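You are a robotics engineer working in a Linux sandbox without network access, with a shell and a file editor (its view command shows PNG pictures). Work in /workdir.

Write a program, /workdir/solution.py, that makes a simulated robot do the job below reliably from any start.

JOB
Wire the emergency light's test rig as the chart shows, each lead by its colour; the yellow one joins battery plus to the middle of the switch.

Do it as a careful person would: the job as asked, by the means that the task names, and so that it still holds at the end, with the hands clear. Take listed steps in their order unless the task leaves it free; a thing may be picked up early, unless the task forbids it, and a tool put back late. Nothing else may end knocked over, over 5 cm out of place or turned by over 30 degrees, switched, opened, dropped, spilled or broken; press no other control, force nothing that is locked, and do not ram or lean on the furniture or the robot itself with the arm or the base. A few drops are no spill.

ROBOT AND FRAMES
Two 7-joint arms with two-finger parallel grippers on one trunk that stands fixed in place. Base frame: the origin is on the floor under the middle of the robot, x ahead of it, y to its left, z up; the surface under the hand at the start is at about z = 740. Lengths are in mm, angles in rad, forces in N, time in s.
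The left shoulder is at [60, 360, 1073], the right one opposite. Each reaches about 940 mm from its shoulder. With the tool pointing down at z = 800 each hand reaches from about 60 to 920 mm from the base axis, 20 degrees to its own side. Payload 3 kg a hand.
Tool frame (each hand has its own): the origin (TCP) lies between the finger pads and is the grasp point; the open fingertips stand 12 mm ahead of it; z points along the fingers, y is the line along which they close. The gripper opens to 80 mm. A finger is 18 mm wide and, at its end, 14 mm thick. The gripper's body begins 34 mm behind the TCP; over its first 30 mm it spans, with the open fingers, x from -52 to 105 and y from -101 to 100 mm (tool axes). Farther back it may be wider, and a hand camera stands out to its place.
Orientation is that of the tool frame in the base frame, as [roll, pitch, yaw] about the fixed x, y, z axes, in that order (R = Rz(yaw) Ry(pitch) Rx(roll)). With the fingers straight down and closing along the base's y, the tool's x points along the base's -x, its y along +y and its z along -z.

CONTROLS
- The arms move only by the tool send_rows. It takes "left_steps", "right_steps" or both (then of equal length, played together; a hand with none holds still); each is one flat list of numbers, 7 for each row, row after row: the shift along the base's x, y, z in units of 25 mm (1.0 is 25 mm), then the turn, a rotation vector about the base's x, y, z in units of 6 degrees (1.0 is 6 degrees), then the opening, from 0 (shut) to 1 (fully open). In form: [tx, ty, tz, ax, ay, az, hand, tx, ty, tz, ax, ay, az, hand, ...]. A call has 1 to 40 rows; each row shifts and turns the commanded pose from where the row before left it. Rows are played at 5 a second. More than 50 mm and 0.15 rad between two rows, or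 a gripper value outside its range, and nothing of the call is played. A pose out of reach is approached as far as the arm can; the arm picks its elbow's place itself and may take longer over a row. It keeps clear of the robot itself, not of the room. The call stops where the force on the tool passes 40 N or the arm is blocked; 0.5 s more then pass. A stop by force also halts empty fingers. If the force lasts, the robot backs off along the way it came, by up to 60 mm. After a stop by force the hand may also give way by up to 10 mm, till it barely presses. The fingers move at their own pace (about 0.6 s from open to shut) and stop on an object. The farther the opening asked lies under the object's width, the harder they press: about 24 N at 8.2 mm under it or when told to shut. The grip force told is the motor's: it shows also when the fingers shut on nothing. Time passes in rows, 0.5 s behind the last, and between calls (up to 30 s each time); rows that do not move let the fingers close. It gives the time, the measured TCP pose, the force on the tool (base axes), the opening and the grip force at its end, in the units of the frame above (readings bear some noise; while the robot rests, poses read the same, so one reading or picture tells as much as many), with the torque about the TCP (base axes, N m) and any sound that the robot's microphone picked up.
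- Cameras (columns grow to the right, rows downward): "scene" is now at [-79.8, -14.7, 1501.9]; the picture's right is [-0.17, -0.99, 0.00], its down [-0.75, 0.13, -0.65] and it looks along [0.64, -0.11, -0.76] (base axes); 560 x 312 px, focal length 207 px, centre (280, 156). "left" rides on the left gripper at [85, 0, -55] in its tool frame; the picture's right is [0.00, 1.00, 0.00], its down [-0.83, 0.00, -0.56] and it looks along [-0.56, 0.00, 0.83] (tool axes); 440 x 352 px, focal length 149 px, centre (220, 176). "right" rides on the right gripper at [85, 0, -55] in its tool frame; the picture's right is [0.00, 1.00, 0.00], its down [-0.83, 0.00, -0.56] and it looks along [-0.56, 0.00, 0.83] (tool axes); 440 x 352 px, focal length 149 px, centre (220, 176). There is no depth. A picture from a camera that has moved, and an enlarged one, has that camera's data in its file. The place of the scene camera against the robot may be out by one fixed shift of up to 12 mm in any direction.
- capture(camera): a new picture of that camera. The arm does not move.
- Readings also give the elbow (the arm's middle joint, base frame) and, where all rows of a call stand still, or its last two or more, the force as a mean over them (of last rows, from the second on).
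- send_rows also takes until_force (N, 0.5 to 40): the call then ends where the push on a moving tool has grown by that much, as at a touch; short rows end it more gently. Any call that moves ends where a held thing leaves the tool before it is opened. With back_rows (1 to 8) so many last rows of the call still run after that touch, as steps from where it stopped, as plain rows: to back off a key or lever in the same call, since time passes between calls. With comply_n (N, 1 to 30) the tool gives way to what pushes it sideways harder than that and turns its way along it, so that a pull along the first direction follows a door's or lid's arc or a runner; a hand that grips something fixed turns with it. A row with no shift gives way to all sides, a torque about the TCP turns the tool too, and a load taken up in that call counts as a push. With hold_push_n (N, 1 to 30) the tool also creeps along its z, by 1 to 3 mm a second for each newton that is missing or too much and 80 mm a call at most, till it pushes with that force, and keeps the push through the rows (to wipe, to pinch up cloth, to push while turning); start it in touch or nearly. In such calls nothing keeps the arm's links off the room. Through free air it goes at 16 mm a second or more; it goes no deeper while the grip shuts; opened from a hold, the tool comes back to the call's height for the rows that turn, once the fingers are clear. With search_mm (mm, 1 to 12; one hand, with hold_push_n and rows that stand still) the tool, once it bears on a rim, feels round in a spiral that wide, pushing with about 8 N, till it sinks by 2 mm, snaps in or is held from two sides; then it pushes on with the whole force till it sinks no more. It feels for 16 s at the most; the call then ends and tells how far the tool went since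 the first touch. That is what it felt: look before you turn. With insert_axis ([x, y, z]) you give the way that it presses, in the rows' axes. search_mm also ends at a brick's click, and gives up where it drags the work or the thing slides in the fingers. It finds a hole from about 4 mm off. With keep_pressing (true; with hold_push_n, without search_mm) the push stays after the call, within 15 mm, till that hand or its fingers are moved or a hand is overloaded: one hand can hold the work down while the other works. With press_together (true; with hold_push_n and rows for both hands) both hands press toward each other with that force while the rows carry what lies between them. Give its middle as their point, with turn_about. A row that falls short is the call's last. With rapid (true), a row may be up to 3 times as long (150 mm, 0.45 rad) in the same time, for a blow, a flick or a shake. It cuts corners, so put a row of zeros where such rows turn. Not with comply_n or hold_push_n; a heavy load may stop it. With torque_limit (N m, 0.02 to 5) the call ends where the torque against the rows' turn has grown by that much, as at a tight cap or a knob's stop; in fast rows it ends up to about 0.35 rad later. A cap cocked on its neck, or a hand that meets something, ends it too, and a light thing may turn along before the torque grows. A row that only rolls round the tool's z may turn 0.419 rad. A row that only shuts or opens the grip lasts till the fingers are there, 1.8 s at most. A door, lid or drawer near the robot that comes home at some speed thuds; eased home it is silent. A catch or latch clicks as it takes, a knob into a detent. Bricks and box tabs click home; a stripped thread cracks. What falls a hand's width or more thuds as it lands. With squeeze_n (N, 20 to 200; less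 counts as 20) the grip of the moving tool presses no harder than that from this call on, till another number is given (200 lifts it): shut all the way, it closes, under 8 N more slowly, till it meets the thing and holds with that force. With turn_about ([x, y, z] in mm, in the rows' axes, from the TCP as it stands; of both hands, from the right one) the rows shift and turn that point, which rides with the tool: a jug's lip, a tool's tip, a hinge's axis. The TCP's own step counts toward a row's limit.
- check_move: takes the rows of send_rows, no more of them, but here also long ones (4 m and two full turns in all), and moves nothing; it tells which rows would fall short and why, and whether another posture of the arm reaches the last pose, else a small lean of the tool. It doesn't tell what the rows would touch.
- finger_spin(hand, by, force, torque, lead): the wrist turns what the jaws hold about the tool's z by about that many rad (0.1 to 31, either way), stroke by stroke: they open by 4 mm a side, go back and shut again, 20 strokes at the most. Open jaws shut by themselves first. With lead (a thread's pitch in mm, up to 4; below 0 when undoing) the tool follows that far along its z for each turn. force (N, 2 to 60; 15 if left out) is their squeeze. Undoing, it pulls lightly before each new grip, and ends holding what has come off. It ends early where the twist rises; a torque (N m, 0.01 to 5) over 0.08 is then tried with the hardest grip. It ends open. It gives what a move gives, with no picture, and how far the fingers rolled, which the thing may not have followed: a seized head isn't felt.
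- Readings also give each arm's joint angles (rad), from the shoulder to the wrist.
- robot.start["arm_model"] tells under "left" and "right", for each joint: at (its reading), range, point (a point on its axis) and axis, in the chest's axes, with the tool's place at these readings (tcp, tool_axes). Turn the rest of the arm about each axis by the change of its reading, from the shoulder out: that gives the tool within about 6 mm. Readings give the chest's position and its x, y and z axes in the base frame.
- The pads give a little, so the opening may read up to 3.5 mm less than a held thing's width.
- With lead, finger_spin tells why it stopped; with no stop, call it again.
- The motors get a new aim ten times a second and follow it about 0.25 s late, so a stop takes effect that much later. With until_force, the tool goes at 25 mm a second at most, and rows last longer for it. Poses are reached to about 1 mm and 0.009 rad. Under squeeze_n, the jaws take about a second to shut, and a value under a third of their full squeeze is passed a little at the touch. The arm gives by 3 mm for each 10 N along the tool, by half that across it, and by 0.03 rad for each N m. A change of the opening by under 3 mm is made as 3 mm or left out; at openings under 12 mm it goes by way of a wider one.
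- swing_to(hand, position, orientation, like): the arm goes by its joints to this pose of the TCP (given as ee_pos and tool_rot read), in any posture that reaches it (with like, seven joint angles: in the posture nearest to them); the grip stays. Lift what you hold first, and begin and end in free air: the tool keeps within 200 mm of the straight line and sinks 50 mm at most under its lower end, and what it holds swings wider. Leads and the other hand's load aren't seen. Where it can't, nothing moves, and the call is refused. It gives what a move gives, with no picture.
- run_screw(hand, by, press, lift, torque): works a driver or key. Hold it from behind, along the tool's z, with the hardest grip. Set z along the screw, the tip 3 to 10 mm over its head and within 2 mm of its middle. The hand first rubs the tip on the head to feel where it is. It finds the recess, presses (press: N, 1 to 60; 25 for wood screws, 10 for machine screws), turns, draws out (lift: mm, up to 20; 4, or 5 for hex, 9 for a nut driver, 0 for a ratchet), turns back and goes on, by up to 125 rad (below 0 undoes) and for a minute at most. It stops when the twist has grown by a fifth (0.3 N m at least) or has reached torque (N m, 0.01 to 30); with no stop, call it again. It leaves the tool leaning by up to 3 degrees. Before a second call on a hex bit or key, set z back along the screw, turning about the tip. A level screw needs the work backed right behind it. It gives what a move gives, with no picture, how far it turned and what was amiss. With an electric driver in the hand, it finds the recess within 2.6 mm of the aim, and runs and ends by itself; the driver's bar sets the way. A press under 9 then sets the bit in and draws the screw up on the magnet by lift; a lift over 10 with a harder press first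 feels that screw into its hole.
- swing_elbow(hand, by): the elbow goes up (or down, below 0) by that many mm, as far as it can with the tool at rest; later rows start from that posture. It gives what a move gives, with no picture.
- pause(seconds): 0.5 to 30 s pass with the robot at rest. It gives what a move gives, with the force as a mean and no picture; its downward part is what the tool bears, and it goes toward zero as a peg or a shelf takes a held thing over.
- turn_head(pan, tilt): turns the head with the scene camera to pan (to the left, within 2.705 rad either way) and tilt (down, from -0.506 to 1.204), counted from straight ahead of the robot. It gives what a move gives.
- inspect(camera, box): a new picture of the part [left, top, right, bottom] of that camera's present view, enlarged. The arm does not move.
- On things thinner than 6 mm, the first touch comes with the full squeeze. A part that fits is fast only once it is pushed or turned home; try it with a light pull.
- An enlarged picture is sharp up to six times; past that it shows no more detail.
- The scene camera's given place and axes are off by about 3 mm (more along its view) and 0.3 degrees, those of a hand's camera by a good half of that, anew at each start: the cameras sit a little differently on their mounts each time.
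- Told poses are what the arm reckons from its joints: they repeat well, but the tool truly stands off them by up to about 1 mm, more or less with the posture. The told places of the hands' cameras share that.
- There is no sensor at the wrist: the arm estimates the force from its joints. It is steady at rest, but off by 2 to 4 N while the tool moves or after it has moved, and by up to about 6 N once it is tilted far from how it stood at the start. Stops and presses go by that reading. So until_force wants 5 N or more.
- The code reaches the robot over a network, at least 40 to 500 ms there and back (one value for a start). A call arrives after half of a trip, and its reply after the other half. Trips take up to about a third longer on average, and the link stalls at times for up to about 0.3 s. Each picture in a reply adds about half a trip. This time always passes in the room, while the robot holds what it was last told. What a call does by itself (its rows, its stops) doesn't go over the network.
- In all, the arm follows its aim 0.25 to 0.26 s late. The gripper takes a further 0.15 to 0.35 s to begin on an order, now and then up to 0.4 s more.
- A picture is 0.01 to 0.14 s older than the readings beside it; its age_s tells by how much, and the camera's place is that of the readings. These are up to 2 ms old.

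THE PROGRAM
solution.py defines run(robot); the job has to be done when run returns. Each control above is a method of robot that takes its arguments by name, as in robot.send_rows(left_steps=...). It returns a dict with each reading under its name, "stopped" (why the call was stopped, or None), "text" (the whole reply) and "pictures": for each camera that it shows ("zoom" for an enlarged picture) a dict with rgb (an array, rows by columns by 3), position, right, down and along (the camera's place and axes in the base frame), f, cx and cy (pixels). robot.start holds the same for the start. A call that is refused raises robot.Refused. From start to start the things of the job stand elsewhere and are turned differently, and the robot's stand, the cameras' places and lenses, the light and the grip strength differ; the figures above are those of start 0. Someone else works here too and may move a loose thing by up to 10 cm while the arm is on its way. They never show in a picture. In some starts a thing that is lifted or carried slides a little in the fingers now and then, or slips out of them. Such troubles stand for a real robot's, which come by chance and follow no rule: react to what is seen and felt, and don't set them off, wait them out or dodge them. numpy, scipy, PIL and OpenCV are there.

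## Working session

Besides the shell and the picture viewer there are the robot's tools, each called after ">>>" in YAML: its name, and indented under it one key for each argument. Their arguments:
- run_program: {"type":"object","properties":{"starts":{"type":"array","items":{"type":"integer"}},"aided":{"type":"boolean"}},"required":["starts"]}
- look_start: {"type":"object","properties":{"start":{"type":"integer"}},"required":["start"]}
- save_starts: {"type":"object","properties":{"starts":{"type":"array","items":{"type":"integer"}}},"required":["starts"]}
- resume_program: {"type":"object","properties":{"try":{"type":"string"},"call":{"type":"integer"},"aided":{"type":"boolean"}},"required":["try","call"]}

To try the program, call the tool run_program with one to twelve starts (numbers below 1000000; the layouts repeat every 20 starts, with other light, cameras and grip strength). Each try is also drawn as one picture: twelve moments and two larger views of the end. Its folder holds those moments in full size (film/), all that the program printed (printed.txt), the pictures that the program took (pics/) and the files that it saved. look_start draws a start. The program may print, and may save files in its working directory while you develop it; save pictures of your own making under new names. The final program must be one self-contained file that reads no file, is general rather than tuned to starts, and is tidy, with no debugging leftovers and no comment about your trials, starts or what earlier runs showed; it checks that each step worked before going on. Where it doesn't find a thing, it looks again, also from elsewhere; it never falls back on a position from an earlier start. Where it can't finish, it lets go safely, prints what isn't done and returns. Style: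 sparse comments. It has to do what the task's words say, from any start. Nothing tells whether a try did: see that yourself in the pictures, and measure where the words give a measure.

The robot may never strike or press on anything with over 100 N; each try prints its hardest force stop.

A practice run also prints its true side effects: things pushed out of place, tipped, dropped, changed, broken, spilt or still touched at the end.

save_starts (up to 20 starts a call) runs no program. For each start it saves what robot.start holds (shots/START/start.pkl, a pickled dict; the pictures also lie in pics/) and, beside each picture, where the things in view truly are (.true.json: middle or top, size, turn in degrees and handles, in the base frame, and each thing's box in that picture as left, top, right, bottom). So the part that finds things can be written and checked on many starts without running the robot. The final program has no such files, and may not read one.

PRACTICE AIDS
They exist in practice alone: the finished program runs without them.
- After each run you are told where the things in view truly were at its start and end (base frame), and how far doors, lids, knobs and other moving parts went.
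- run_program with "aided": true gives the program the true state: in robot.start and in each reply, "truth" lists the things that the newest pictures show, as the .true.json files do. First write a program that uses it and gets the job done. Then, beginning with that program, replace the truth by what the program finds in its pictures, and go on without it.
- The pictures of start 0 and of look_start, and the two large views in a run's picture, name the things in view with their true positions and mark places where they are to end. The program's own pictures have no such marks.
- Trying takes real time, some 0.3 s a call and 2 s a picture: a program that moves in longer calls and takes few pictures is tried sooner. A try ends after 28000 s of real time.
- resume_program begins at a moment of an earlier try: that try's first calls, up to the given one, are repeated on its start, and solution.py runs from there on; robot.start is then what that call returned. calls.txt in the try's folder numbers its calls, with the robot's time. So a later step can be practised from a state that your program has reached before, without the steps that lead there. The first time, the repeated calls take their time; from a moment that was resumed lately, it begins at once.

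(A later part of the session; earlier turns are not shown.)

```bash
cd /workdir && cat src/c_plugs.py
```

```text
# Log colour of each lead against the bench: brightness, red over blue, green over both.
TINTS = {
    "white": (0.66, 0.45, -0.02), "red": (-0.36, 1.36, -0.46), "black": (-0.74, 0.24, -0.01),
    "blue": (-0.62, -0.61, -0.05), "purple": (-0.38, 0.08, -0.64), "yellow": (-0.04, 1.5, 0.42),
}
PLUG_RADIUS, PLUG_HALF, PIN_TIP = 6.0, 15.0, 25.0
LYING = TABLE + PLUG_RADIUS


@dataclass
class Plug:
    """The middle of a plug's body and the way its pin points."""
    colour: str
    middle: np.ndarray
    yaw: float
    pitch: float = 0.0
    misfit: float = 0.0

    def along(self, distance):
        return self.middle + np.multiply.outer(distance, heading(self.yaw, self.pitch))

    def lies_flat(self):
        return self.middle[2] < LYING + 5 and abs(self.pitch) < 0.15


def log_colour(rgb):
    r, g, b = np.log(cv2.GaussianBlur(rgb.astype(np.float32), (0, 0), 0.7) + 8).transpose(2, 0, 1)
    return np.dstack([(r + g + b) / 3, r - b, g - (r + b) / 2])


def bench_tint(view, rig):
    zone = rig.point(*np.meshgrid(np.arange(-280, 280, 5.0), np.arange(30, 260, 5.0)), TABLE)
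    return np.median(view.sample(zone, log_colour(view.rgb))[view.sees(zone)], axis=0)


def smooth_step(x, low, high):
    return np.clip((x - low) / (high - low), 0, 1).astype(np.float32)


class Sight:
    """A view, with how much of each pixel is covered by each lead's colour or by anything at all."""

    def __init__(self, view, bench):
        self.view = view
        colour = log_colour(view.rgb)
        bare = ((np.abs(colour[..., 1] - bench[1]) < 0.13) & (np.abs(colour[..., 2] - bench[2]) < 0.08)).astype(np.float32)
        pixels_per_mm = view.f / (view.eye[2] - TABLE)
        reach = np.clip(9 * pixels_per_mm, 6, 30)
        self.bench = cv2.morphologyEx(bare, cv2.MORPH_OPEN, np.ones((3, 3)))
        bare *= colour[..., 0] > cv2.GaussianBlur(colour[..., 0], (0, 0), reach / 2) - 0.12
        total, weight = 1e-5 * bench[0], 1e-5
        for sigma, share in ((reach, 1.0), (3 * reach, 0.05)):
            total = total + share * cv2.GaussianBlur(bare * colour[..., 0], (0, 0), sigma)
            weight = weight + share * cv2.GaussianBlur(bare, (0, 0), sigma)
        colour[..., 0] -= total / weight
        colour[..., 1:] -= bench[1:]
        scale = np.array([0.55, 1.0, 1.5], np.float32)
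        colour *= scale
        tints = np.array(list(TINTS.values()), np.float32) * scale
        amount = np.clip(colour @ tints.T / np.sum(tints ** 2, axis=1), 0, 2.2)
        off = np.linalg.norm(colour[..., None, :] - amount[..., None] * tints, axis=-1)
        nearest = off.argmin(axis=-1)
        # Close up, contact shadows are dark enough to pass for black.
        amount[..., list(TINTS).index("black")] -= 0.4 * smooth_step(pixels_per_mm, 1.0, 1.7)
        self.cover = {name: smooth_step(amount[..., k], 0.25, 0.65) * (nearest == k) * smooth_step(off[..., k], 0.55, 0.4)
                      for k, name in enumerate(TINTS)}
        self.cover["black"] = cv2.morphologyEx(self.cover["black"], cv2.MORPH_CLOSE, disc(2 * pixels_per_mm))
        self.clutter = np.maximum(sum(self.cover.values()), smooth_step(np.hypot(colour[..., 1], colour[..., 2]), 0.2, 0.35))


def outline_distance(plug, eye, rays):
    """How far rays pass outside the coloured part of a plug, and where along its axis."""
    axis = heading(plug.yaw, plug.pitch)
    offset = eye - plug.middle
    cos = rays @ axis
    sin = np.sqrt(np.maximum(1 - cos ** 2, 1e-4))
    aside = np.abs(rays @ np.cross(axis, offset)) / sin
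    along = (offset @ axis - cos * (rays @ offset)) / sin ** 2

    def barrel(first, last, radius):
        bulge = np.sqrt(np.maximum(radius ** 2 - aside ** 2, 0)) * np.abs(cos)
        return np.maximum(aside - radius, np.maximum(first - along, along - last) * sin - bulge)

    sleeve = barrel(-PIN_TIP, -PLUG_HALF, np.interp(along, [-PIN_TIP, -PLUG_HALF], [2.7, 4.0]))
    coloured = np.minimum(np.minimum(barrel(-PLUG_HALF, PLUG_HALF, PLUG_RADIUS), sleeve), barrel(-60, 0, 1.9))
    return coloured, barrel(0, PIN_TIP, 3.0), along


def fit_plug(sights, plug, free_height=False):
    """Fit a plug's outline to what the sights show, flat on the bench or in any attitude."""
    def posed(x):
        height, pitch = x[3:] if free_height else (plug.middle[2], plug.pitch)
        return Plug(plug.colour, np.array([x[0], x[1], height]), wrap(x[2]), pitch)

    x = np.array([*plug.middle[:2], plug.yaw, plug.middle[2], plug.pitch][:5 if free_height else 3])
    for softness in (1.3, 0.7):
        now, data = posed(x), []
        for sight in sights:
            view, axis = sight.view, heading(now.yaw, now.pitch)
            places = lattice(now.middle, axis, unit(np.cross(axis, view.eye - now.middle)),
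                             np.arange(-38, 38, 1.5), np.arange(-11, 11.1, 1.0))
            cover, clutter = view.sample(places, sight.cover[plug.colour]), view.sample(places, sight.clutter)
            rays = unit(places - view.eye)
            coloured, pin, along = outline_distance(now, view.eye, rays)
            weight = view.sees(places) * (1 - 0.85 * smooth_step(clutter - cover, 0.3, 0.7))
            weight *= np.where((pin < 1) & (coloured > 0), 0.35 if plug.colour in ("black", "white") else 1.0, 1.0)
            weight *= np.where(along < -28, 0.6, 1.0)
            blur = np.hypot(softness, 0.5 * np.linalg.norm(view.eye - now.middle) / view.f)
            data.append((view.eye, rays.reshape(-1, 3), cover.ravel(), weight.ravel(), blur))

        def errors(y):
            trial = posed(y)
            parts = [weight * (0.5 - 0.5 * np.tanh(outline_distance(trial, eye, rays)[0] / blur) - cover)
                     for eye, rays, cover, weight, blur in data]
            return np.concatenate([*parts, 0.05 * (y[3:4] - LYING), 1.0 * y[4:]])

        x = x + least_squares(lambda step: errors(x + step), np.zeros(len(x)), x_scale=[1, 1, 0.05, 1, 0.05][:len(x)],
                              ftol=1e-3, max_nfev=15).x
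    result = posed(x)
    result.misfit = np.sum(errors(x) ** 2) / max(sum(np.sum(weight ** 2 * cover) for _, _, cover, weight, _ in data), 1)
    return result


def plug_kernels(cell):
    a, b = np.mgrid[-21:21.01:cell, -21:21.01:cell]
    for yaw in np.arange(0, np.pi, np.pi / 12):
        along, aside = np.abs(a * np.cos(yaw) + b * np.sin(yaw)), np.abs(b * np.cos(yaw) - a * np.sin(yaw))
        body, flank = (along < 14) & (aside < 4.6), (along < 14) & (aside > 9) & (aside < 13)
        yield yaw, (body / body.sum() - 0.8 * flank / flank.sum()).astype(np.float32)


def find_plugs(sight, colour, near, reach, cell=1.5):
    """The plugs of one colour that seem to lie on the bench near a place, likeliest first."""
    view, span = sight.view, np.arange(-reach - 30, reach + 30, cell)
    places = lattice(level(near, LYING), heading(0), across(0), span, span)
    seen = view.sees(places)
    if not seen.any():
        return []
    box = ndimage.find_objects(seen.astype(int))[0]
    places, seen = places[box], seen[box]
    on_bench = cv2.morphologyEx(view.sample(places, sight.bench), cv2.MORPH_CLOSE, disc(22 / cell)) > 0.5
    cover = view.sample(places, sight.cover[colour])
    yaws, kernels = zip(*plug_kernels(cell))
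    scores = np.array([cv2.filter2D(cover, -1, kernel) for kernel in kernels])
    plugs = []
    for r, c in np.rint(peaks(scores.max(axis=0) * seen * on_bench, 9, 0.42)[:12]).astype(int):
        if any(np.linalg.norm(p.middle - places[r, c]) < 10 for p in plugs):
            continue
        yaw = yaws[scores[:, r, c].argmax()]
        best = min((fit_plug([sight], Plug(colour, places[r, c] + 2 * heading(way), way)) for way in (yaw, yaw + np.pi)),
                   key=lambda p: p.misfit)
        if best.misfit < 0.3 and view.sees(best.along([-28, 22])).all() and apart(best.middle, near) < reach:
            plugs.append(best)
    return distinct(plugs, 10)


def distinct(plugs, gap):
    plugs = sorted(plugs, key=lambda p: p.misfit)
    return [p for k, p in enumerate(plugs) if all(apart(p.middle, q.middle) > gap for q in plugs[:k])]


def trace_cables(sight, rig, colour, ends, cell=2.0):
    """For each pair of ends, the likeliest course of a cable of this colour between them, with its toll."""
    view = sight.view
    spots = view.on_level(view.project(np.array(ends)), LYING)
    low, high = spots.min(axis=0) - [220, 220, 0], spots.max(axis=0) + 220
    places = lattice(low, heading(0), across(0), *(np.arange(0, size, cell) for size in (high - low)[:2]))
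    cover = view.sample(places, sight.cover[colour])
    own = smooth_step(cv2.dilate(cover, disc(1)), 0.05, 0.3)
    other = np.minimum(view.sample(places, sight.clutter), 1)
    toll = (15.5 - np.maximum(14 * own, 9 * other) - cover + 30 * rig.covers(places, BOARD_RIM + 4)).ravel()
    index = np.arange(toll.size).reshape(places.shape[:2])
    a = np.concatenate([index[:-1].ravel(), index[:, :-1].ravel()])
    b = np.concatenate([index[1:].ravel(), index[:, 1:].ravel()])
    nodes = [index[tuple(np.rint((spot - low)[:2] / cell).astype(int))] for spot in spots]
    total, before = dijkstra(csr_matrix((toll[a] + toll[b], (a, b)), (toll.size,) * 2), False, nodes, True)
    courses = {}
    for first, last in itertools.combinations(range(len(ends)), 2):
        way = [nodes[last]]
        while way[-1] != nodes[first]:
            way.append(before[first, way[-1]])
        courses[first, last] = (total[first, nodes[last]], places.reshape(-1, 3)[way])
    return courses
```

```bash
cd /workdir && cat src/d_grasp.py src/e_order.py
```

```text
GRASP_Z, HIGH_GRASP_Z = TABLE + 14.2, TABLE + 16.2
CARRY_Z, HOVER_Z, VIEW_Z = TABLE + 66, TABLE + 92, TABLE + 125
NEAREST, FARTHEST = 275.0, 775.0
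PAD_HALF, FINGER = 9.0, 14.0
# The underside of the gripper and its camera: ahead of the TCP, and to its left.
PALM = np.array([(a, b) for a in (-17, 17) for b in np.linspace(-102, 102, 35)] + [(-70, -20), (-70, 20)], float)
FINGERTIPS = np.array([(a, b) for a in (-PAD_HALF, PAD_HALF) for b in (-26, 0, 26)])
ENTRIES = (0, -12, 12, -24, 24, -36, 36, -50, 50, -65, -80, -95, -110)


def shoulder(hand):
    return np.array([60.0, 360.0 * SIDE[hand], 1073.0])


def reaches(hand, place):
    distance = apart(place, shoulder(hand))
    return (NEAREST < distance) & (distance < FARTHEST)


def within_reach(hand, place):
    offset = level(place - shoulder(hand), 0)
    return place - offset + unit(offset) * np.clip(np.linalg.norm(offset), NEAREST + 30, FARTHEST)


def best_hand(place):
    return min(HANDS, key=lambda hand: abs(apart(place, shoulder(hand)) - 500))


def wrist_yaw(hand, place, yaw):
    """This yaw as the wrist can take it at a place, or None."""
    offset = place - shoulder(hand)
    bearing = np.arctan2(offset[1], offset[0])
    for choice in (wrap(yaw), wrap(yaw) - SIDE[hand] * 2 * np.pi):
        if max(-3.8 + SIDE[hand] * bearing, -3.5) < SIDE[hand] * choice < min(2.15 + SIDE[hand] * bearing, 2.4):
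            return choice
    return None


def placed(outline, place, yaw):
    return place + outline[:, :1] * heading(yaw) + outline[:, 1:] * across(yaw)


def clears_rig(rig, place, yaw):
    return not (rig.covers(placed(PALM, place, yaw), 2).any() or rig.covers(placed(FINGERTIPS, place, yaw)).any())


@dataclass
class Grasp:
    """`entry` is where the fingers come down, counted from `place` along the tool's yaw."""
    hand: str
    place: np.ndarray
    yaw: float
    reverse: bool
    direct: bool
    cost: float
    opening: float = 24.0
    entry: float = 0.0

    def landing(self):
        return self.place + self.entry * heading(self.yaw)

    def resembles(self, other):
        return apart(self.landing(), other.landing()) < 9 and abs(wrap(self.yaw - other.yaw)) < 0.35


def possible_grasps(rig, plug, socket, failed, hands=HANDS):
    """Grasps that reach and clear the rig, best first. Direct ones can take the plug on to its socket."""
    grasps = []
    for hand, reverse, skew, offset in itertools.product(hands, (False, True), (0, -0.25, 0.25, -0.5, 0.5), (-3, -7, -10)):
        place = level(plug.along(offset), GRASP_Z if plug.lies_flat() else max(GRASP_Z, plug.along(offset)[2] + 7))
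        yaw = wrist_yaw(hand, place, plug.yaw + skew + np.pi * reverse)
        if yaw is None or not reaches(hand, place) or not clears_rig(rig, place, yaw):
            continue
        direct = not reverse and reaches(hand, rig.point(SOCKET_U[socket], 15))
        distances = [apart(p, shoulder(hand)) for p in (place, rig.socket(socket))]
        cost = 500 * (not direct) + 100 * reverse + 120 * skew ** 2 + 0.6 * abs(offset + 3)
        cost += 0.05 * max(distances) + max(0, NEAREST + 55 - min(distances))
        cost += 15 * sum(old.hand == hand and apart(old.place, place) < 20 for old in failed)
        grasps.append(Grasp(hand, place, yaw, reverse, direct, cost, 24 + 16 * abs(skew)))
    return sorted(grasps, key=lambda g: g.cost)


def obstacles(sights, plug, places):
    """How surely something other than the plug is at these places: every sight has to allow it."""
    result = 1.0
    for sight in sights:
        view = sight.view
        coloured, pin, along = outline_distance(plug, view.eye, unit(places - view.eye))
        own = ((coloured < 1.5) & (along > -35)) | (pin < 2)
        other = view.sample(places, sight.clutter) - own * view.sample(places, sight.cover[plug.colour])
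        other = np.where(own & (places[..., 2] < plug.middle[2]), 1.0, other * (pin > 2) * (np.abs(coloured) > 1.5))
        result = np.minimum(result, np.where(view.sees(places), other, 0.03))
    return result


def plan_grasp(rig, sights, plug, grasps, loop_gap, failed, cell=1.5):
    """The grasp, with its opening and way in, that meets the least of what lies around the plug.

    A loop that gets between the fingers is carried off with them, so they come down outside the loops and slide in low.
    """
    rows, columns = np.arange(-135, 70, cell), np.arange(-81, 82, cell)
    bottom = TABLE if plug.lies_flat() else max(TABLE, plug.middle[2] - PLUG_RADIUS)
    floor = lattice(level(plug.middle, bottom), heading(plug.yaw), across(plug.yaw), rows, columns)
    beside = (np.abs(columns)[None, :] > PLUG_RADIUS + 2) * cell ** 2
    lying = obstacles(sights, plug, floor + 2 * UP) * beside
    raised = obstacles(sights, plug, floor + 9 * UP) * beside
    floating = np.max([obstacles(sights, plug, floor + z * UP) for z in range(16, 47, 5)], axis=0) * cell ** 2
    tall = np.maximum(raised, floating)
    floating += 0.3 * smooth_step(loop_gap(floor), 8, 0) * cell ** 2
    best = None
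    for grasp, narrower in itertools.product(grasps, (0, 5)):
        if best is not None and grasp.cost > best.cost:
            break
        x, y = (floor - grasp.place) @ heading(grasp.yaw), np.abs((floor - grasp.place) @ across(grasp.yaw))
        half = (grasp.opening - narrower) / 2
        fingers = (y > half - 1) & (y < half + FINGER + 1)
        pinched = (y < half) & (np.abs(x) < PAD_HALF + 1)
        cables = lying[pinched | fingers & (np.abs(x) < PAD_HALF)].sum()
        place = level(grasp.place, max(grasp.place[2], HIGH_GRASP_Z if cables > 12 else GRASP_Z))
        for entry in ENTRIES:
            landing = np.abs(x - entry) < PAD_HALF + 2
            swept = fingers & (x > min(entry, 0) - PAD_HALF) & (x < max(entry, 0) + PAD_HALF)
            option = replace(grasp, place=place, opening=2 * half, entry=entry)
            option.cost += (narrower + 0.15 * abs(entry) + 3 * (entry != 0) + 0.15 * cables + 0.6 * raised[pinched].sum()
                            + 0.5 * tall[landing & fingers].sum() + 0.6 * floating[landing & (y < half + FINGER / 2)].sum()
                            + 0.15 * raised[swept].sum() + 0.03 * lying[swept].sum()
                            + 80 * sum(option.resembles(old) for old in failed))
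            if (best is None or option.cost < best.cost) and reaches(option.hand, option.landing()) \
                    and clears_rig(rig, option.landing(), option.yaw):
                best = option
    return best


LANE, FAR_LANE = 165.0, 220.0


@dataclass(eq=False)
class Stage:
    """A lead as it lies now or is expected to lie: its filled sockets, its loose plugs and its course on the bench."""
    lead: Lead
    seated: tuple
    plugs: list
    course: np.ndarray
    moves: tuple = ()

    def loop_gap(self, rig, places):
        """How far places are from the part of the lead that floats in front of its sockets."""
        if not self.seated:
            return np.full(places.shape[:-1], np.inf)
        ends = SOCKET_U[list(self.seated)]
        (u, v), half = rig.local(places), np.ptp(ends) / 2
        bulge = 95 if half == 0 else 170 if self.lead.long else 128
        return np.hypot(u - ends.mean(), np.maximum(0, v + half - bulge)) - half

    def gap(self, places):
        """How near places come to the part of the lead that lies on the bench."""
        return apart(self.course[:, None], np.reshape(places, (-1, 3))).min(initial=np.inf)


@dataclass(eq=False)
class Move:
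    """A plug goes to its socket while its lead is dragged or lifted, or it is only put aside."""
    before: Stage
    plug: Plug
    socket: int
    way: str
    after: Stage
    cost: float


def trailing_plug(rig, lead, plug, socket, way):
    """Where the other plug is likely to come to lie when this one is taken to a socket."""
    inward, (u, v) = -lead.outward(socket), rig.local(plug.middle)
    offset = inward * (u - SOCKET_U[socket])
    if lead.long:
        aside, v, turn = 200, FAR_LANE, 1.4
    elif way == "lifted":
        aside, v, turn = 110, LANE + 15, 1.8
    else:
        v = np.clip(v - 10 - 45 * inward * wrap(plug.yaw - rig.yaw), 130 if offset > 80 else 50, 155)
        aside, turn = np.clip(62 + offset / 2, 50, 135), v / 95
    return Plug(lead.colour, rig.point(SOCKET_U[socket] + inward * aside, v, LYING), rig.yaw - inward * turn)


def half_done(rig, lead, socket, plug):
    cable = np.linspace(rig.point(SOCKET_U[socket], 120), plug.along(-60), 12)
    return Stage(lead, (socket,), [plug], np.vstack([cable, plug.along(np.arange(-60, PIN_TIP, 8))]))


def add_moves(rig, stage, failed):
    """Give a stage the ways in which its lead can be finished."""
    lead = stage.lead
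    done = Stage(lead, lead.sockets, [], np.empty((0, 3)))

    def move(before, plug, socket, way, after, cost=0.0):
        cost += min([grasp.cost for grasp in possible_grasps(rig, plug, socket, failed)], default=900)
        cost += 100 * sum(apart(old.place, plug.middle) < 20 for old in failed)
        before.moves += (Move(before, plug, socket, way, after, cost),)

    def finish(half):
        move(half, half.plugs[0], sum(lead.sockets) - half.seated[0], "dragged", done)
        return half

    if stage.seated:
        plug, last = stage.plugs[0], finish(stage).moves[0].socket
        aside = Plug(lead.colour, rig.point(rig.local(plug.middle)[0], LANE + 10, LYING), rig.yaw)
        move(stage, plug, last, "aside", finish(half_done(rig, lead, stage.seated[0], aside)), 60)
        return
    plugs = sorted(stage.plugs, key=lambda plug: rig.local(plug.along(-PIN_TIP))[0])
    leading = int(sum(SOCKET_U[k] - rig.local(plug.middle)[0] for k, plug in zip(lead.sockets, plugs)) > 0)
    for (k, plug), way in itertools.product(enumerate(plugs), ("dragged",) if lead.long else ("dragged", "lifted")):
        socket = lead.sockets[leading if lead.long else k]
        half = finish(half_done(rig, lead, socket, trailing_plug(rig, lead, plug, socket, way)))
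        move(stage, plug, socket, way, half, 65 if way == "lifted" else 40 * (k != leading))


def clash(rig, move, other):
    """How much another lead is in the way of a move, or is disturbed by it."""
    body, cover = move.plug.along(np.array([-12.0, 6.0])), 70 * len(other.seated) ** 2
    cost = (40 + cover) * smooth_step(other.loop_gap(rig, body).min(), 34, 14)
    cost += 45 * smooth_step(other.gap(body), 28, 10) + 12 * (len(other.seated) == 1)
    cost += sum(60 * smooth_step(move.before.gap(plug.along(np.array([-12.0, 0.0, 12.0]))), 14, 6) for plug in other.plugs)
    if not move.before.seated:
        cost += sum(0.7 * cover * smooth_step(other.loop_gap(rig, plug.middle), 22, 4) for plug in move.before.plugs)
        cost += 200 * (move.way != "lifted" and not other.seated and other.gap(move.before.course) < 2.5)
    return float(cost)


def next_move(rig, stages, setbacks):
    """The first move of the order in which the leads are least in each other's way."""
    clashes = cache(lambda move, other: clash(rig, move, other))

    def options(state):
        for k, stage in enumerate(state):
            others = state[:k] + state[k + 1:]
            for move in stage.moves:
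                rest = least(state[:k] + (move.after,) + state[k + 1:])
                yield move.cost + sum(clashes(move, other) for other in others) + rest, move

    @cache
    def least(state):
        return min((cost for cost, _ in options(state)), default=0.0)

    return min(options(tuple(stages)), key=lambda option: option[0] + 30 * setbacks[option[1].before.lead])[1]
```

```bash
cd /workdir && cat src/f_job.py; cat devlog.py
```

```text
PARK = {hand: np.array([400.0, 450.0 * SIDE[hand], 1100.0]) for hand in HANDS}
STANDOFF = 24.0
MOST_SETBACKS = 9


class Job:
    def __init__(self, robot):
        self.body = Body(robot)
        self.rig = None
        self.overview = None
        self.bench = {}
        self.posture = {}
        self.seated = set()
        self.stages = []
        self.failed = []
        self.missed = set()
        self.doubtful = []
        self.setbacks = {lead: 0 for lead in CHART}

    def move(self, hand, path, speed=200.0):
        stopped = self.body.follow(hand, path, speed)["stopped"]
        if stopped:
            raise Trouble(f"the {hand} arm was stopped: {stopped}")
        if np.linalg.norm(self.body.place(hand) - path[-1][0]) > 14:
            raise Trouble(f"the {hand} arm did not reach its goal")

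    def holds(self, hand):
        return self.body.opening[hand] == 0 and 9.3 < self.body.width(hand) < 12.8

    def park(self):
        body, rows = self.body, {}
        for hand in HANDS:
            here = body.place(hand)
            if np.linalg.norm(here - PARK[hand]) > 15:
                rise = [(level(here, VIEW_Z), None)] if here[2] < VIEW_Z - 10 else []
                rows[hand] = body.rows(hand, rise + [(PARK[hand], 0.0)], 240)
        if rows:
            body.play(rows)
        for hand in rows:
            joints, elbow = body.state[hand + "_joint angles"], np.array(body.state[hand + "_elbow"])
            first_joints, first_elbow = self.posture.setdefault(hand, (joints, elbow))
            if np.linalg.norm(elbow - first_elbow) > 70:
                body.take_posture(hand, first_joints)
                log("posture", elbow, first_elbow, body.state[hand + "_elbow"])

    # Looking

    def scene(self, at, width):
        """A scene picture that is about so many mm wide at a place."""
        lens = self.body.lens["scene"]
        return self.body.look("scene", at, max(1.0, lens.size[0] * np.linalg.norm(lens.eye - at) / (lens.f * width)))

    def find_rig(self):
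        body = self.body
        body.opening = {hand: 24.0 for hand in HANDS}
        self.park()
        for head in (None, (0.0, 0.85), (0.25, 0.7), (-0.25, 1.0)):
            if head:
                body.turn_head(*head)
            whole = body.look("scene")
            guess = rough_rig(whole)
            seen = guess and fit_rig([self.scene(guess.middle, 700)], guess, 45)
            if seen:
                break
        else:
            raise Trouble("the rig was not found")
        self.bench["scene"] = bench_tint(whole, seen)
        for v, z in ((60, 160), (85, 200), (35, 150)):
            body.play({hand: body.rows(hand, [(seen.point(-170 * SIDE[hand], v, TABLE + z), seen.yaw)], 240) for hand in HANDS})
            for hand in HANDS:
                body.centre_camera(hand)
                self.bench[hand] = bench_tint(body.look(hand), seen)
            fits = {hand: fit_rig([body.look(hand, seen.point(-120 * SIDE[hand], 0), 1.7)], seen, 25) for hand in HANDS}
            fits = {hand: fit for hand, fit in fits.items() if fit}
            if fits:
                break
        else:
            raise Trouble("the sockets were not found")
        middle = np.mean([fit.middle for fit in fits.values()], axis=0)
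        self.rig = Rig(level(middle, SOCKET_Z), np.mean([fit.yaw for fit in fits.values()]))
        for hand, fit in fits.items():
            body.shift[hand][[0, 2]] = ((self.rig.middle - fit.middle) @ body.turn(hand))[[0, 2]]
        log("fits", self.rig.middle, body.shift)
        body.shift["scene"] = self.rig.middle - seen.middle

    def plugs_in(self, sight, colour, near, reach):
        """The loose plugs that a sight shows, leaving out the rig itself."""
        return [plug for plug in find_plugs(sight, colour, near, reach) if not self.rig.covers(plug.middle)]

    def open_sockets(self, lead):
        return [k for k in lead.sockets if k not in self.seated]

    def sweep(self):
        """Sights of the whole bench from above, through the hands' cameras."""
        body, rig, sights = self.body, self.rig, []
        for u, v in ((330, 90), (140, 70)):
            places = {hand: within_reach(hand, rig.point(-u * SIDE[hand], v, TABLE + 210)) for hand in HANDS}
            body.play({hand: body.rows(hand, [(places[hand], rig.yaw)], 240) for hand in HANDS})
            for hand in HANDS:
                sights.append(Sight(body.look(hand, level(places[hand] - 80 * heading(rig.yaw), TABLE), 1.7), self.bench[hand]))
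        self.park()
        return sights

    def survey(self, wanted):
        """Find how every lead lies. Where a wanted one is not seen from afar, look from above as well."""
        middle = self.rig.point(0, 120, TABLE)
        self.park()
        self.overview = Sight(self.scene(middle, 1050), self.bench["scene"])
        loose = self.loose_plugs([self.overview], middle)
        if any(lead not in loose or self.setbacks[lead] > 2 for lead in wanted):
            log("sweep")
            loose = self.loose_plugs([self.overview] + self.sweep(), middle)
        show(self.overview, [plug for plugs in loose.values() for plug in plugs])
        self.stages = [self.stage(lead, loose.get(lead, [])) for lead in CHART]

    def loose_plugs(self, sights, middle):
        """The loose plugs of each lead, where all of them were found."""
        found = {}
        for colour in TINTS:
            kin = [lead for lead in CHART if lead.colour == colour and self.open_sockets(lead)]
            count = sum(len(self.open_sockets(lead)) for lead in kin)
            plugs = [plug for sight in sights if kin for plug in self.plugs_in(sight, colour, middle, 560)]
            for plug in plugs:
                plug.misfit += 0.1 * sum(apart(plug.middle, place) < 15 for place in self.doubtful)
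            plugs = distinct(plugs, 22)
            if kin and len(plugs) >= count:
                found.update(self.share_out(kin, plugs[:count]))
        return found

    def cable_ends(self, plugs, sockets):
        return [plug.along(-PIN_TIP) for plug in plugs] + [self.rig.point(SOCKET_U[k], 45) for k in sockets]

    def share_out(self, kin, plugs):
        """Tell two leads of one colour apart by following their cables."""
        if len(kin) == 1:
            return {kin[0]: plugs}
        seated = [k for lead in kin for k in lead.sockets if k in self.seated]
        ends = self.cable_ends(plugs, seated)
        courses = trace_cables(self.overview, self.rig, kin[0].colour, ends)
        owner = {len(plugs) + n: next(lead for lead in kin if k in lead.sockets) for n, k in enumerate(seated)}
        options = []
        for first in itertools.combinations(range(4), 2):
            pairs = dict(zip(kin, (first, tuple(k for k in range(4) if k not in first))))
            if all(k in pairs[lead] for k, lead in owner.items()):
                travel = sum(apart(ends[k], self.rig.socket(lead.sockets[0])) for lead, pair in pairs.items() for k in pair)
                options.append((sum(courses[pair][0] for pair in pairs.values()) + 0.05 * travel, pairs))
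        pairs = min(options, key=lambda option: option[0])[1]
        return {lead: [plugs[k] for k in pair if k < len(plugs)] for lead, pair in pairs.items()}

    def stage(self, lead, plugs):
        seated = tuple(k for k in lead.sockets if k in self.seated)
        if not plugs:
            return Stage(lead, seated, [], np.empty((0, 3)))
        cable = trace_cables(self.overview, self.rig, lead.colour, self.cable_ends(plugs, seated))[0, 1][1]
        return Stage(lead, seated, plugs, np.vstack([cable] + [plug.along(np.arange(-PIN_TIP, PIN_TIP, 4)) for plug in plugs]))

    def loop_gap(self, lead, places):
        """How far places are from the other leads' loops."""
        return np.min([stage.loop_gap(self.rig, places) for stage in self.stages if stage.lead != lead], axis=0)

    def shows_plug(self, sight, lead, socket):
        barrel = self.rig.point(*np.meshgrid(SOCKET_U[socket] + np.arange(-3, 4.0), np.arange(13, 27.0)))
        log("socket", socket, float(sight.view.sample(barrel, sight.cover[lead.colour]).mean()))
        return sight.view.sample(barrel, sight.cover[lead.colour]).mean() > 0.3

    def check_sockets(self):
        """Forget the sockets in which no plug of the right colour is seen, neither from afar nor from above."""
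        self.park()
        halves = [Sight(self.scene(self.rig.point(u, 30), 420), self.bench["scene"]) for u in (-125, 125)]
        show(halves[0], [])
        show(halves[1], [])
        for lead in CHART:
            for socket in self.seated & set(lead.sockets):
                if not self.shows_plug(halves[int(SOCKET_U[socket] > 0)], lead, socket):
                    place = self.rig.point(SOCKET_U[socket], 20)
                    hand = best_hand(place)
                    self.move(hand, [(within_reach(hand, level(place, VIEW_Z + 20)), self.rig.yaw)], 240)
                    sight = Sight(self.body.look(hand, place, 2.4), self.bench[hand])
                    show(sight, [])
                    if not self.shows_plug(sight, lead, socket):
                        self.seated.remove(socket)
                    self.park()

    def close_look(self, hand, plug, place, yaw):
        """Look at a plug from a pose, and find it anew."""
        self.move(hand, [(within_reach(hand, place), yaw)], 240)
        sight = Sight(self.body.look(hand, plug.middle, 2.1), self.bench[hand])
        found = self.plugs_in(sight, plug.colour, plug.middle, 35)
        show(sight, found)
        if not found:
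            self.doubtful.append(plug.middle)
            raise Trouble(f"the {plug.colour} plug is no longer where it was")
        return sight, min(found, key=lambda p: p.misfit + 0.004 * apart(p.middle, plug.middle))

    def study(self, lead, plug, socket):
        """Measure a plug from its side and from behind, at the yaw of the grasp, and plan how to take it."""
        rig, last = self.rig, None
        for _ in range(3):
            grasps = possible_grasps(rig, plug, socket, self.failed)
            hand, yaw = (grasps[0].hand, grasps[0].yaw) if grasps else (best_hand(plug.middle), rig.yaw)
            if last and hand == last[0] and abs(yaw - last[1]) < 0.35:
                break
            if last and hand != last[0]:
                self.park()
            aside = across(yaw) * np.sign(across(yaw) @ (shoulder(hand) - plug.middle))
            if apart(plug.middle, shoulder(hand)) < NEAREST + 125:
                aside = -aside
            u, v = rig.local(plug.middle + 55 * aside + 60 * heading(yaw))
            side, plug = self.close_look(hand, plug, rig.point(u, max(v, 40 * abs(np.sin(yaw - rig.yaw)) - 10), VIEW_Z), yaw)
            last = (hand, yaw)
        if not grasps:
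            return plug, None
        rear, seen = self.close_look(hand, plug, level(plug.middle, HOVER_Z), yaw)
        plug = fit_plug([side, rear], replace(seen, middle=crossing([side.view, rear.view], [plug.middle, seen.middle])), True)
        if plug.misfit > 0.3 or not LYING - 6 < plug.middle[2] < TABLE + 60:
            raise Trouble(f"the {plug.colour} plug has moved")
        grasps = [g for g in possible_grasps(rig, plug, socket, self.failed, [hand]) if abs(g.yaw - yaw) < 1.2]
        return plug, plan_grasp(rig, [side, rear], plug, grasps, lambda places: self.loop_gap(lead, places), self.failed)

    # Handling

    def pick(self, grasp):
        """Take a plug and leave by the way in. Gives the place at which the fingers shut."""
        body, hand, landing = self.body, grasp.hand, grasp.landing()
        self.failed.append(grasp)
        body.opening[hand] = grasp.opening
        above = (level(landing, max(CARRY_Z, landing[2] + 35)), grasp.yaw)
        self.move(hand, [above, above, (landing + 24 * UP, grasp.yaw)], 90)
        if grasp.entry:
            body.go(hand, level(landing, max(landing[2], HIGH_GRASP_Z + 1)), grasp.yaw, 25, until_force=9)
            log("landed", body.place(hand), body.force(hand), body.width(hand))
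            if body.place(hand)[2] < landing[2] + 9:
                body.go(hand, level(grasp.place, body.place(hand)[2]), grasp.yaw, 25, until_force=9)
        if apart(body.place(hand), grasp.place) < 4:
            body.go(hand, grasp.place, grasp.yaw, 25, until_force=9)
        log("down", body.place(hand), body.force(hand), body.width(hand))
        if apart(body.place(hand), grasp.place) < 4 and body.place(hand)[2] < max(grasp.place[2], HIGH_GRASP_Z) + 1.5:
            body.grip(hand, 0.0)
            log("shut", body.place(hand), body.force(hand), body.width(hand))
        here = body.place(hand)
        if not self.holds(hand):
            body.grip(hand, grasp.opening)
        if grasp.entry:
            self.move(hand, [(here + 4 * UP, None), (level(landing, here[2] + 4), None)], 60)
        if not self.holds(hand):
            raise Trouble("the fingers did not get hold of a plug alone")
        self.failed.pop()
        return here

    def route(self, move, here, goal):
        """Places to pass on the way to a socket, so that the lead's other plug comes to lie clear of the rig."""
        rig, lead = self.rig, move.before.lead
        (u, v), goal_u, way = rig.local(here), rig.local(goal)[0], lead.outward(move.socket)
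        if move.before.seated:
            return []
        if move.way == "lifted":
            steps = ((-100, 340), (-100, 260), (-30, 170), (50, 100), (125, 66), (40, 66))
            return [rig.point(u, max(v + 30, LANE), TABLE + 340)] + [rig.point(goal_u + way * s, LANE, TABLE + z) for s, z in steps]
        if lead.long:
            far = goal_u + 100 * way
            return list(rig.point([0.75 * u + 0.25 * far, far, goal_u], [FAR_LANE, FAR_LANE, LANE], CARRY_Z))
        if abs(goal_u - u) > 80:
            return list(rig.point([0.75 * u + 0.25 * goal_u, goal_u], max(v, LANE), CARRY_Z))
        return []

    def carry(self, hand, goal, yaw, route=()):
        """Lift the held plug over the seated ones and take it above a place."""
        here = self.body.place(hand)
        places = [within_reach(hand, place) for place in route] + [level(goal, CARRY_Z)]
        self.move(hand, [(level(here, max(CARRY_Z, here[2] + 10)), None)] + [(place, yaw) for place in places], 95)
        if not self.holds(hand):
            raise Trouble("the plug slipped out of the fingers")

    def aim(self, hand, socket):
        """The socket's place along the face as this hand sees it."""
        view, u = self.body.look(hand, self.rig.socket(socket), 4), SOCKET_U[socket]
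        rings = find_rings(view, self.rig, (u - 6, u + 6), 7)
        keep(view)
        log("ring", len(rings) and self.rig.local(view.on_level(rings[0], SOCKET_Z)), u)
        return self.rig.local(view.on_level(rings[0], SOCKET_Z))[0] if len(rings) else u

    def seat(self, hand, socket, ahead, below):
        """Push the held plug home. Its tip is so far ahead of the TCP and so far below it."""
        body, rig, height = self.body, self.rig, SOCKET_Z + below
        self.move(hand, [(rig.point(SOCKET_U[socket], ahead + STANDOFF, height), rig.yaw)], 60)
        u = self.aim(hand, socket)
        self.move(hand, [(rig.point(u, ahead + 6, height), rig.yaw)], 50)
        body.heard = body.heard.replace("snap", "")
        if socket in self.missed:
            body.play({hand: [[0] * 7] * 5}, hold_push_n=16, search_mm=6, insert_axis=heading(rig.yaw).tolist())
            log("felt", rig.local(body.place(hand)), body.place(hand)[2] - height, ahead, below, body.width(hand), body.force(hand))
            u, height = rig.local(body.place(hand))[0], body.place(hand)[2]
        if "snap" not in body.heard:
            body.go(hand, rig.point(u, ahead - 16, height), rig.yaw, 9, until_force=27)
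            log("push", rig.local(body.place(hand)), body.place(hand)[2] - height, ahead, below, body.width(hand), body.force(hand))
        if "snap" not in body.heard:
            keep(body.look(hand, body.place(hand), 3))
            self.missed.add(socket)
            body.go(hand, rig.point(u, ahead + STANDOFF, height), None, 30)
            raise Trouble(f"the plug did not go into {SOCKETS[socket]}")
        self.seated.add(socket)

    def free_spot(self, hand, lead, socket, nearest):
        """A clear place nearby from which a hand can take a plug to its socket."""
        rig, sight = self.rig, self.overview
        spots = rig.point(*np.meshgrid(np.arange(-380, 381, 10.0), np.arange(nearest, 206, 10.0)), TABLE).reshape(-1, 3)
        taker = hand if reaches(hand, rig.point(SOCKET_U[socket], 15)) else best_hand(rig.socket(socket))
        cost = 0.15 * apart(spots, self.body.place(hand)) + 150 * smooth_step(self.loop_gap(lead, spots), 45, 25)
        for user, margin in itertools.product((hand, taker), (-35, 35)):
            cost += 500 * ~reaches(user, spots + margin * unit(level(spots - shoulder(user), 0)))
        for k in set(lead.sockets) & self.seated:
            cost += 3 * np.maximum(0, apart(spots, rig.socket(k)) - (260 if lead.long else 175))
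            cost += 100 * smooth_step(np.abs(rig.local(spots)[0] - SOCKET_U[k]), 50, 30)
        patch = lattice(0, heading(rig.yaw), across(rig.yaw), np.arange(-30, 31, 2.0), np.arange(-28, 29, 2.0)).reshape(-1, 3)
        others = np.maximum(sight.clutter - 0.7 * sight.cover[lead.colour], 0)
        cost += 600 * sight.view.sample(spots[:, None] + patch + 4 * UP, others).mean(axis=1)
        return spots[np.argmin(cost)]

    def set_down(self, hand, lead, socket, reverse=False, nearest=85):
        """Press the held plug on a clear place, pointing at the rig, so that it lies level. Gives the TCP's height over it."""
        body, spot = self.body, self.free_spot(hand, lead, socket, nearest)
        self.carry(hand, spot, wrist_yaw(hand, spot, self.rig.yaw + np.pi * reverse))
        self.move(hand, [(level(spot, GRASP_Z + 20), None)], 90)
        body.go(hand, level(spot, GRASP_Z - 7), None, 15, until_force=30)
        height = body.place(hand)[2] - LYING
        log("set down", self.rig.local(spot), height, body.force(hand))
        body.go(hand, body.place(hand) + 7 * UP, None, 30)
        log("eased", body.place(hand)[2] - LYING, body.force(hand))
        keep(body.look(hand, body.place(hand), 2.5))
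        return height

    def tug(self, stage, plug):
        """Put shut fingers behind the cable of a plug that lies too near the rig, and draw it away."""
        body, rig, hand, inward = self.body, self.rig, best_hand(plug.middle), heading(self.rig.yaw)
        starts = np.array([start for start in stage.course + 24 * inward if reaches(hand, start) and clears_rig(rig, start, rig.yaw)])
        if rig.local(plug.middle)[1] > 120 or not len(starts):
            raise Trouble(f"the {plug.colour} plug is out of reach")
        cost = 0.3 * apart(starts, plug.middle) + 10 * np.array([max(0, 19 - stage.gap(start)) for start in starts])
        cost += 100 * smooth_step(np.min([other.loop_gap(rig, starts) for other in self.stages], axis=0), 20, 10)
        start = starts[np.argmin(cost)]
        log("tug", rig.local(start), cost.min())
        self.park()
        body.opening[hand] = 0.0
        self.move(hand, [(level(start, VIEW_Z), rig.yaw), (level(start, CARRY_Z), rig.yaw)])
        body.go(hand, level(start, GRASP_Z - 3), None, 25, until_force=6)
        body.go(hand, body.place(hand) - 80 * inward, None, 25, until_force=6)
        self.move(hand, [(body.place(hand) + 10 * inward, None), (level(body.place(hand) + 10 * inward, VIEW_Z), None)], 90)

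    def let_go(self):
        body = self.body
        for hand in HANDS:
            if body.opening[hand] == 0:
                body.grip(hand, 20.0)
        self.park()

    def connect(self, move):
        """Bring a plug to its socket, or to a better place from which to take it there."""
        lead, socket = move.before.lead, move.socket
        plug, grasp = self.study(lead, move.plug, socket)
        log("plug", np.array(self.rig.local(plug.middle)), plug.middle[2], "yaw", plug.yaw, "pitch", plug.pitch, "misfit", plug.misfit)
        if grasp is None:
            self.tug(move.before, plug)
            return
        log("grasp", grasp.hand, grasp.place, grasp.yaw, "rev", grasp.reverse, "direct", grasp.direct, "cost", grasp.cost, "op", grasp.opening, "entry", grasp.entry)
        hand, shut_at = grasp.hand, self.pick(grasp)
        ahead, below = (plug.middle - shut_at) @ heading(plug.yaw) + PIN_TIP, shut_at[2] - LYING
        if move.way == "aside" or not grasp.direct:
            self.set_down(hand, lead, socket, grasp.reverse, LANE)
            return
        if not plug.lies_flat() or below > 9.5:
            below = self.set_down(hand, lead, socket)
        goal = self.rig.point(SOCKET_U[socket], ahead + STANDOFF)
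        try:
            self.carry(hand, goal, self.rig.yaw, self.route(move, self.body.place(hand), goal))
            self.seat(hand, socket, ahead, below)
        except Trouble as trouble:
            log("trouble", trouble)
            if self.holds(hand):
                self.set_down(hand, lead, socket)
            raise

    def wire(self):
        self.find_rig()
        while True:
            if "pop" in self.body.heard or len(self.seated) == len(SOCKETS):
                self.body.heard = ""
                self.check_sockets()
            leads = [lead for lead in CHART if self.open_sockets(lead) and self.setbacks[lead] < MOST_SETBACKS]
            if not leads:
                return
            # The long leads lie over the short ones, so they come last.
            leads = [lead for lead in leads if not lead.long] or leads
            self.survey(leads)
            ready = [stage for stage in self.stages if stage.lead in leads and stage.plugs]
            if not ready:
                log("NOT FOUND", leads)
                for lead in leads:
                    self.setbacks[lead] += 3
                continue
            for stage in ready:
                add_moves(self.rig, stage, self.failed)
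            move = next_move(self.rig, self.stages, self.setbacks)
            log("==", self.body.state["t"], move.plug.colour, move.socket, np.array(self.rig.local(move.plug.middle)), "yaw", move.plug.yaw, {"lifted": "LIFT", "aside": "ASIDE"}.get(move.way, ""))
            try:
                self.connect(move)
            except Trouble as trouble:
                log("TROUBLE", trouble)
            if move.socket not in self.seated:
                self.setbacks[move.before.lead] += 1
            self.let_go()


def run(robot):
    job = Job(robot)
    try:
        job.wire()
    except (Trouble, robot.Refused) as trouble:
        print(f"Stopped: {trouble}")
        job.let_go()
    for lead in CHART:
        for socket in job.open_sockets(lead):
            print(f"Not done: the {lead.colour} lead is not plugged into {SOCKETS[socket]}.")
    log("END", len(job.seated), list(job.setbacks.values()))


_LOG = open("log.txt", "w")
_N = [0]
np.set_printoptions(suppress=True, precision=2, linewidth=250)


def log(*a):
    print(*[round(float(x), 2) if isinstance(x, float) else np.array(x) if isinstance(x, tuple) else x for x in a], file=_LOG, flush=True)


def show(sight, plugs):
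    col = {'white': (255, 255, 255), 'red': (255, 0, 0), 'black': (90, 90, 90), 'blue': (0, 80, 255), 'purple': (200, 0, 255), 'yellow': (255, 255, 0)}
    o = np.zeros(sight.clutter.shape + (3,)) + sight.clutter[..., None] * [0, 70, 0]
    for k, a in sight.cover.items():
        o = o * (1 - a[..., None]) + a[..., None] * col[k]
    o = o.astype(np.uint8)
    for p in plugs:
        a, b, c = np.rint(sight.view.project(p.along([-15, 15, 25]))).astype(int)
        cv2.line(o, a, b, (0, 255, 0), 1); cv2.circle(o, c, 2, (0, 255, 255), -1); cv2.putText(o, '%.2f' % p.misfit, c + [4, 4], 0, .4, (0, 255, 255))
    _N[0] += 1
    cv2.imwrite('s%03d.jpg' % _N[0], np.hstack([sight.view.rgb, o])[..., ::-1])
    log('  pic s%03d' % _N[0])


def keep(view):
    _N[0] += 1
    cv2.imwrite('s%03d.jpg' % _N[0], view.rgb[..., ::-1])
    log('  pic s%03d' % _N[0])


def log_reply(control, reply):
    if reply.get("heard") or reply.get("stopped"):
        log("   *", reply.get("t"), reply.get("heard"), str(reply.get("stopped"))[:110], "" if control == "send_rows" else control)
```

```bash
cd /workdir && cat runs/016_start54/log.txt; cat rep.py; cat seq.py; python seq.py 016_start54 4 0.9 0 999
```

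```text
fits [689.21 -30.52 776.  ] {'scene': array([0., 0., 0.]), 'left': array([ 1.7 , -1.49, -1.01]), 'right': array([-1.7 , -0.63,  2.59])}
  pic s001
== 45.9 black 12 [267.42  20.04] yaw -0.57 
  pic s002
  pic s003
plug [268.19  19.16] 745.06 yaw -0.58 pitch -0.01 misfit 0.06
grasp right [ 661.47 -293.25  754.2 ] -0.08 rev False direct True cost 71.75 op 32.0 entry -12
landed [ 649.7 -292.8  758.1] [ 1.3  1.1 -0.2] 31.8
down [ 662.  -293.   754.8] [-0.5  1.2  0.3] 31.8
shut [ 659.9 -296.2  755.1] [-7.  -4.4  4.1] 16.1
TROUBLE the fingers did not get hold of a plug alone
  pic s004
== 65.6 red 2 [-210.95   77.94] yaw -0.12 
  pic s005
  pic s006
plug [-210.77   77.39] 744.14 yaw -0.11 pitch 0.02 misfit 0.03
grasp left [608.98 180.64 754.2 ] -0.11 rev False direct True cost 41.94 op 24.0 entry -36
landed [573.3 185.1 757.3] [0.8 0.1 0.4] 23.4
down [609.7 180.7 754.2] [-0.4  1.4 -0.4] 23.4
shut [609.5 180.4 754.2] [-0.6  0.8 -0.9] 10.8
  pic s007
ring [-157.85    1.12] -158.0
   * 92.3 snap None 
push [-158.01   17.22] -0.4 27.45 8.2 10.8 [-21.2   4.6   6.3]
  pic s008
== 97.8 black 3 [-121.73   52.44] yaw 0.26 LIFT
  pic s009
  pic s010
plug [-121.49   50.1 ] 742.79 yaw 0.26 pitch -0.01 misfit 0.04
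grasp left [636.29  90.24 754.2 ] 0.26 rev False direct True cost 34.13 op 24.0 entry 0
down [636.6  90.1 755.8] [-0.6  2.3  2.9] 23.8
shut [636.7  90.  755.8] [-1.9  2.8  3.1] 10.5
set down [-80.  85.] 9.1 [-5.7  3.6 16. ]
eased 9.3 [ 0.6 -0.2  2.4]
  pic s011
  pic s012
ring [-125.64    0.14] -126.0
   * 136.4 snap None 
push [-125.81   16.29] 0.0 27.67 9.1 10.5 [-16.2   4.4   4.9]
  pic s013
== 141.8 red 1 [-246.81   68.36] yaw 0.79 
END 3 [0, 0, 0, 0, 1, 0, 0]
import sys,glob,re
# usage: rep.py runprefix [max steps] -> short report of each try
for d in sorted(glob.glob(f'runs/{sys.argv[1]}*')):
    try: L=open(d+'/log.txt').read().split('\n')
    except Exception: print(d,'no log'); continue
    end=[l for l in L if l.startswith('END')]
    order=' '.join(l.split()[2][:2]+l.split()[3]+'^'*('LIFT' in l)+'>'*('ASIDE' in l) for l in L if l.startswith('=='))
    print(d[5:],end[0] if end else 'NO END', order)
    cur=''; n=0; lim=int(sys.argv[2]) if len(sys.argv)>2 else 99
    for k,l in enumerate(L):
        if l.startswith('=='): cur=' '.join(l.split()[1:4]); n+=1
        if n>lim: break
        if l.startswith(('TROUBLE','NOT','set down','tug','felt','sweep','haul','held')) or (l.startswith('   *') and 'it sank' not in l and 'snap' not in l and 'changed by' not in l) or 'pop' in l or 'thud' in l: print('    ',cur,'|',l.strip()[:90])
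        if l.startswith('push') and 'snap' not in L[k-1]: print('    ',cur,'|',l)
        if l.startswith('plug'):
            x=re.findall(r'-?\d+\.?\d*',l); z,p,m=float(x[2]),float(x[4]),float(x[5])
            if abs(z-746)>3 or abs(p)>0.1 or m>0.1: print('    ',cur,'|',l)
        if l.startswith('grasp') and (abs(int(l.split()[-1]))>24 or float(l.split('cost')[1].split()[0])%500>90): print('    ',cur,'|',re.sub(r'rev \w+ |direct True ','',l))
        if l.startswith('ring 0'): print('    ',cur,'|',l)
import sys,cv2,numpy as np,re
# usage: seq.py run cols scale t0 t1 [all]  -> overview pictures (or all pictures) between two times
d,cols,sc,t0,t1=sys.argv[1],int(sys.argv[2]),float(sys.argv[3]),float(sys.argv[4]),float(sys.argv[5]); al=len(sys.argv)>6
L=open(f'runs/{d}/log.txt').read().split('\n'); t=0; items=[]; L=[l for l in L if not l.startswith(('gaps','options','pairing'))]
for k,l in enumerate(L):
    nxt=L[k+1] if k+1<len(L) else ''
    if l.startswith('=='): t=float(l.split()[1])
    if 'pic s' in l:
        ov=nxt.startswith(('==','NOT'))
        tt=float(nxt.split()[1]) if nxt.startswith('==') else t
        if t0<=tt<=t1 and (ov or al):
            im=cv2.imread(f'runs/{d}/{l.split()[1]}.jpg')
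            if im.shape[1]>600 and not (al and sys.argv[6]=='paint'): im=im[:,:im.shape[1]//2]
            if ov and not al: im=im[10:290,30:530]
            im=cv2.resize(im,None,fx=sc,fy=sc,interpolation=cv2.INTER_AREA if sc<1 else cv2.INTER_CUBIC)
            cv2.putText(im,l.split()[1]+' '+(' '.join(nxt.split()[1:4]) if ov else ''),(3,13),0,.45,(0,255,255),1); items.append(im)
h=max(i.shape[0] for i in items);w=max(i.shape[1] for i in items)
M=np.zeros((-(-len(items)//cols)*h,cols*w,3),np.uint8)
for k,i in enumerate(items): r,c=divmod(k,cols); M[r*h:r*h+i.shape[0],c*w:c*w+i.shape[1]]=i
cv2.imwrite('pics/m.png',M)
```

View /workdir/pics/m.png

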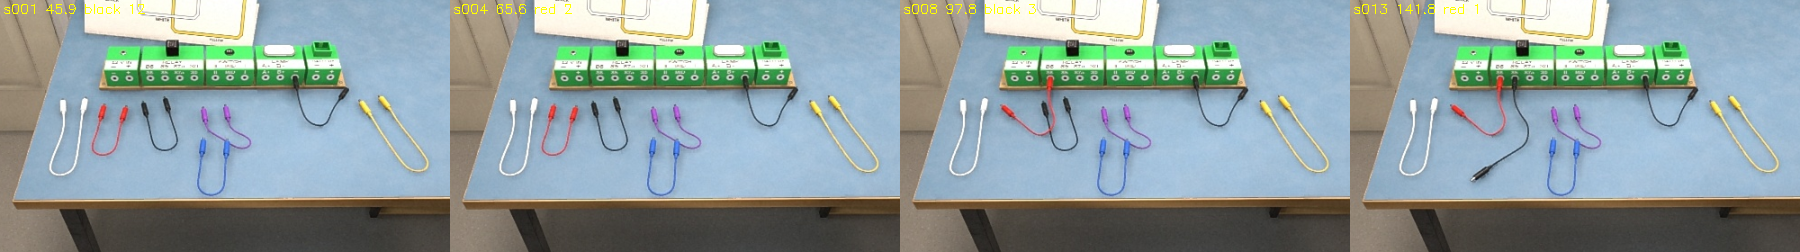

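```bash
cd /workdir && python - <<'E'
import cv2,numpy as np
ims=[cv2.imread(f'runs/016_start54/s{k:03d}.jpg') for k in (2,3,11)]
ims=[i[:,:i.shape[1]//2] if i.shape[1]>600 else i for i in ims]
cv2.imwrite('pics/m.png',np.hstack(ims))
E
```

```text
(no output)
```

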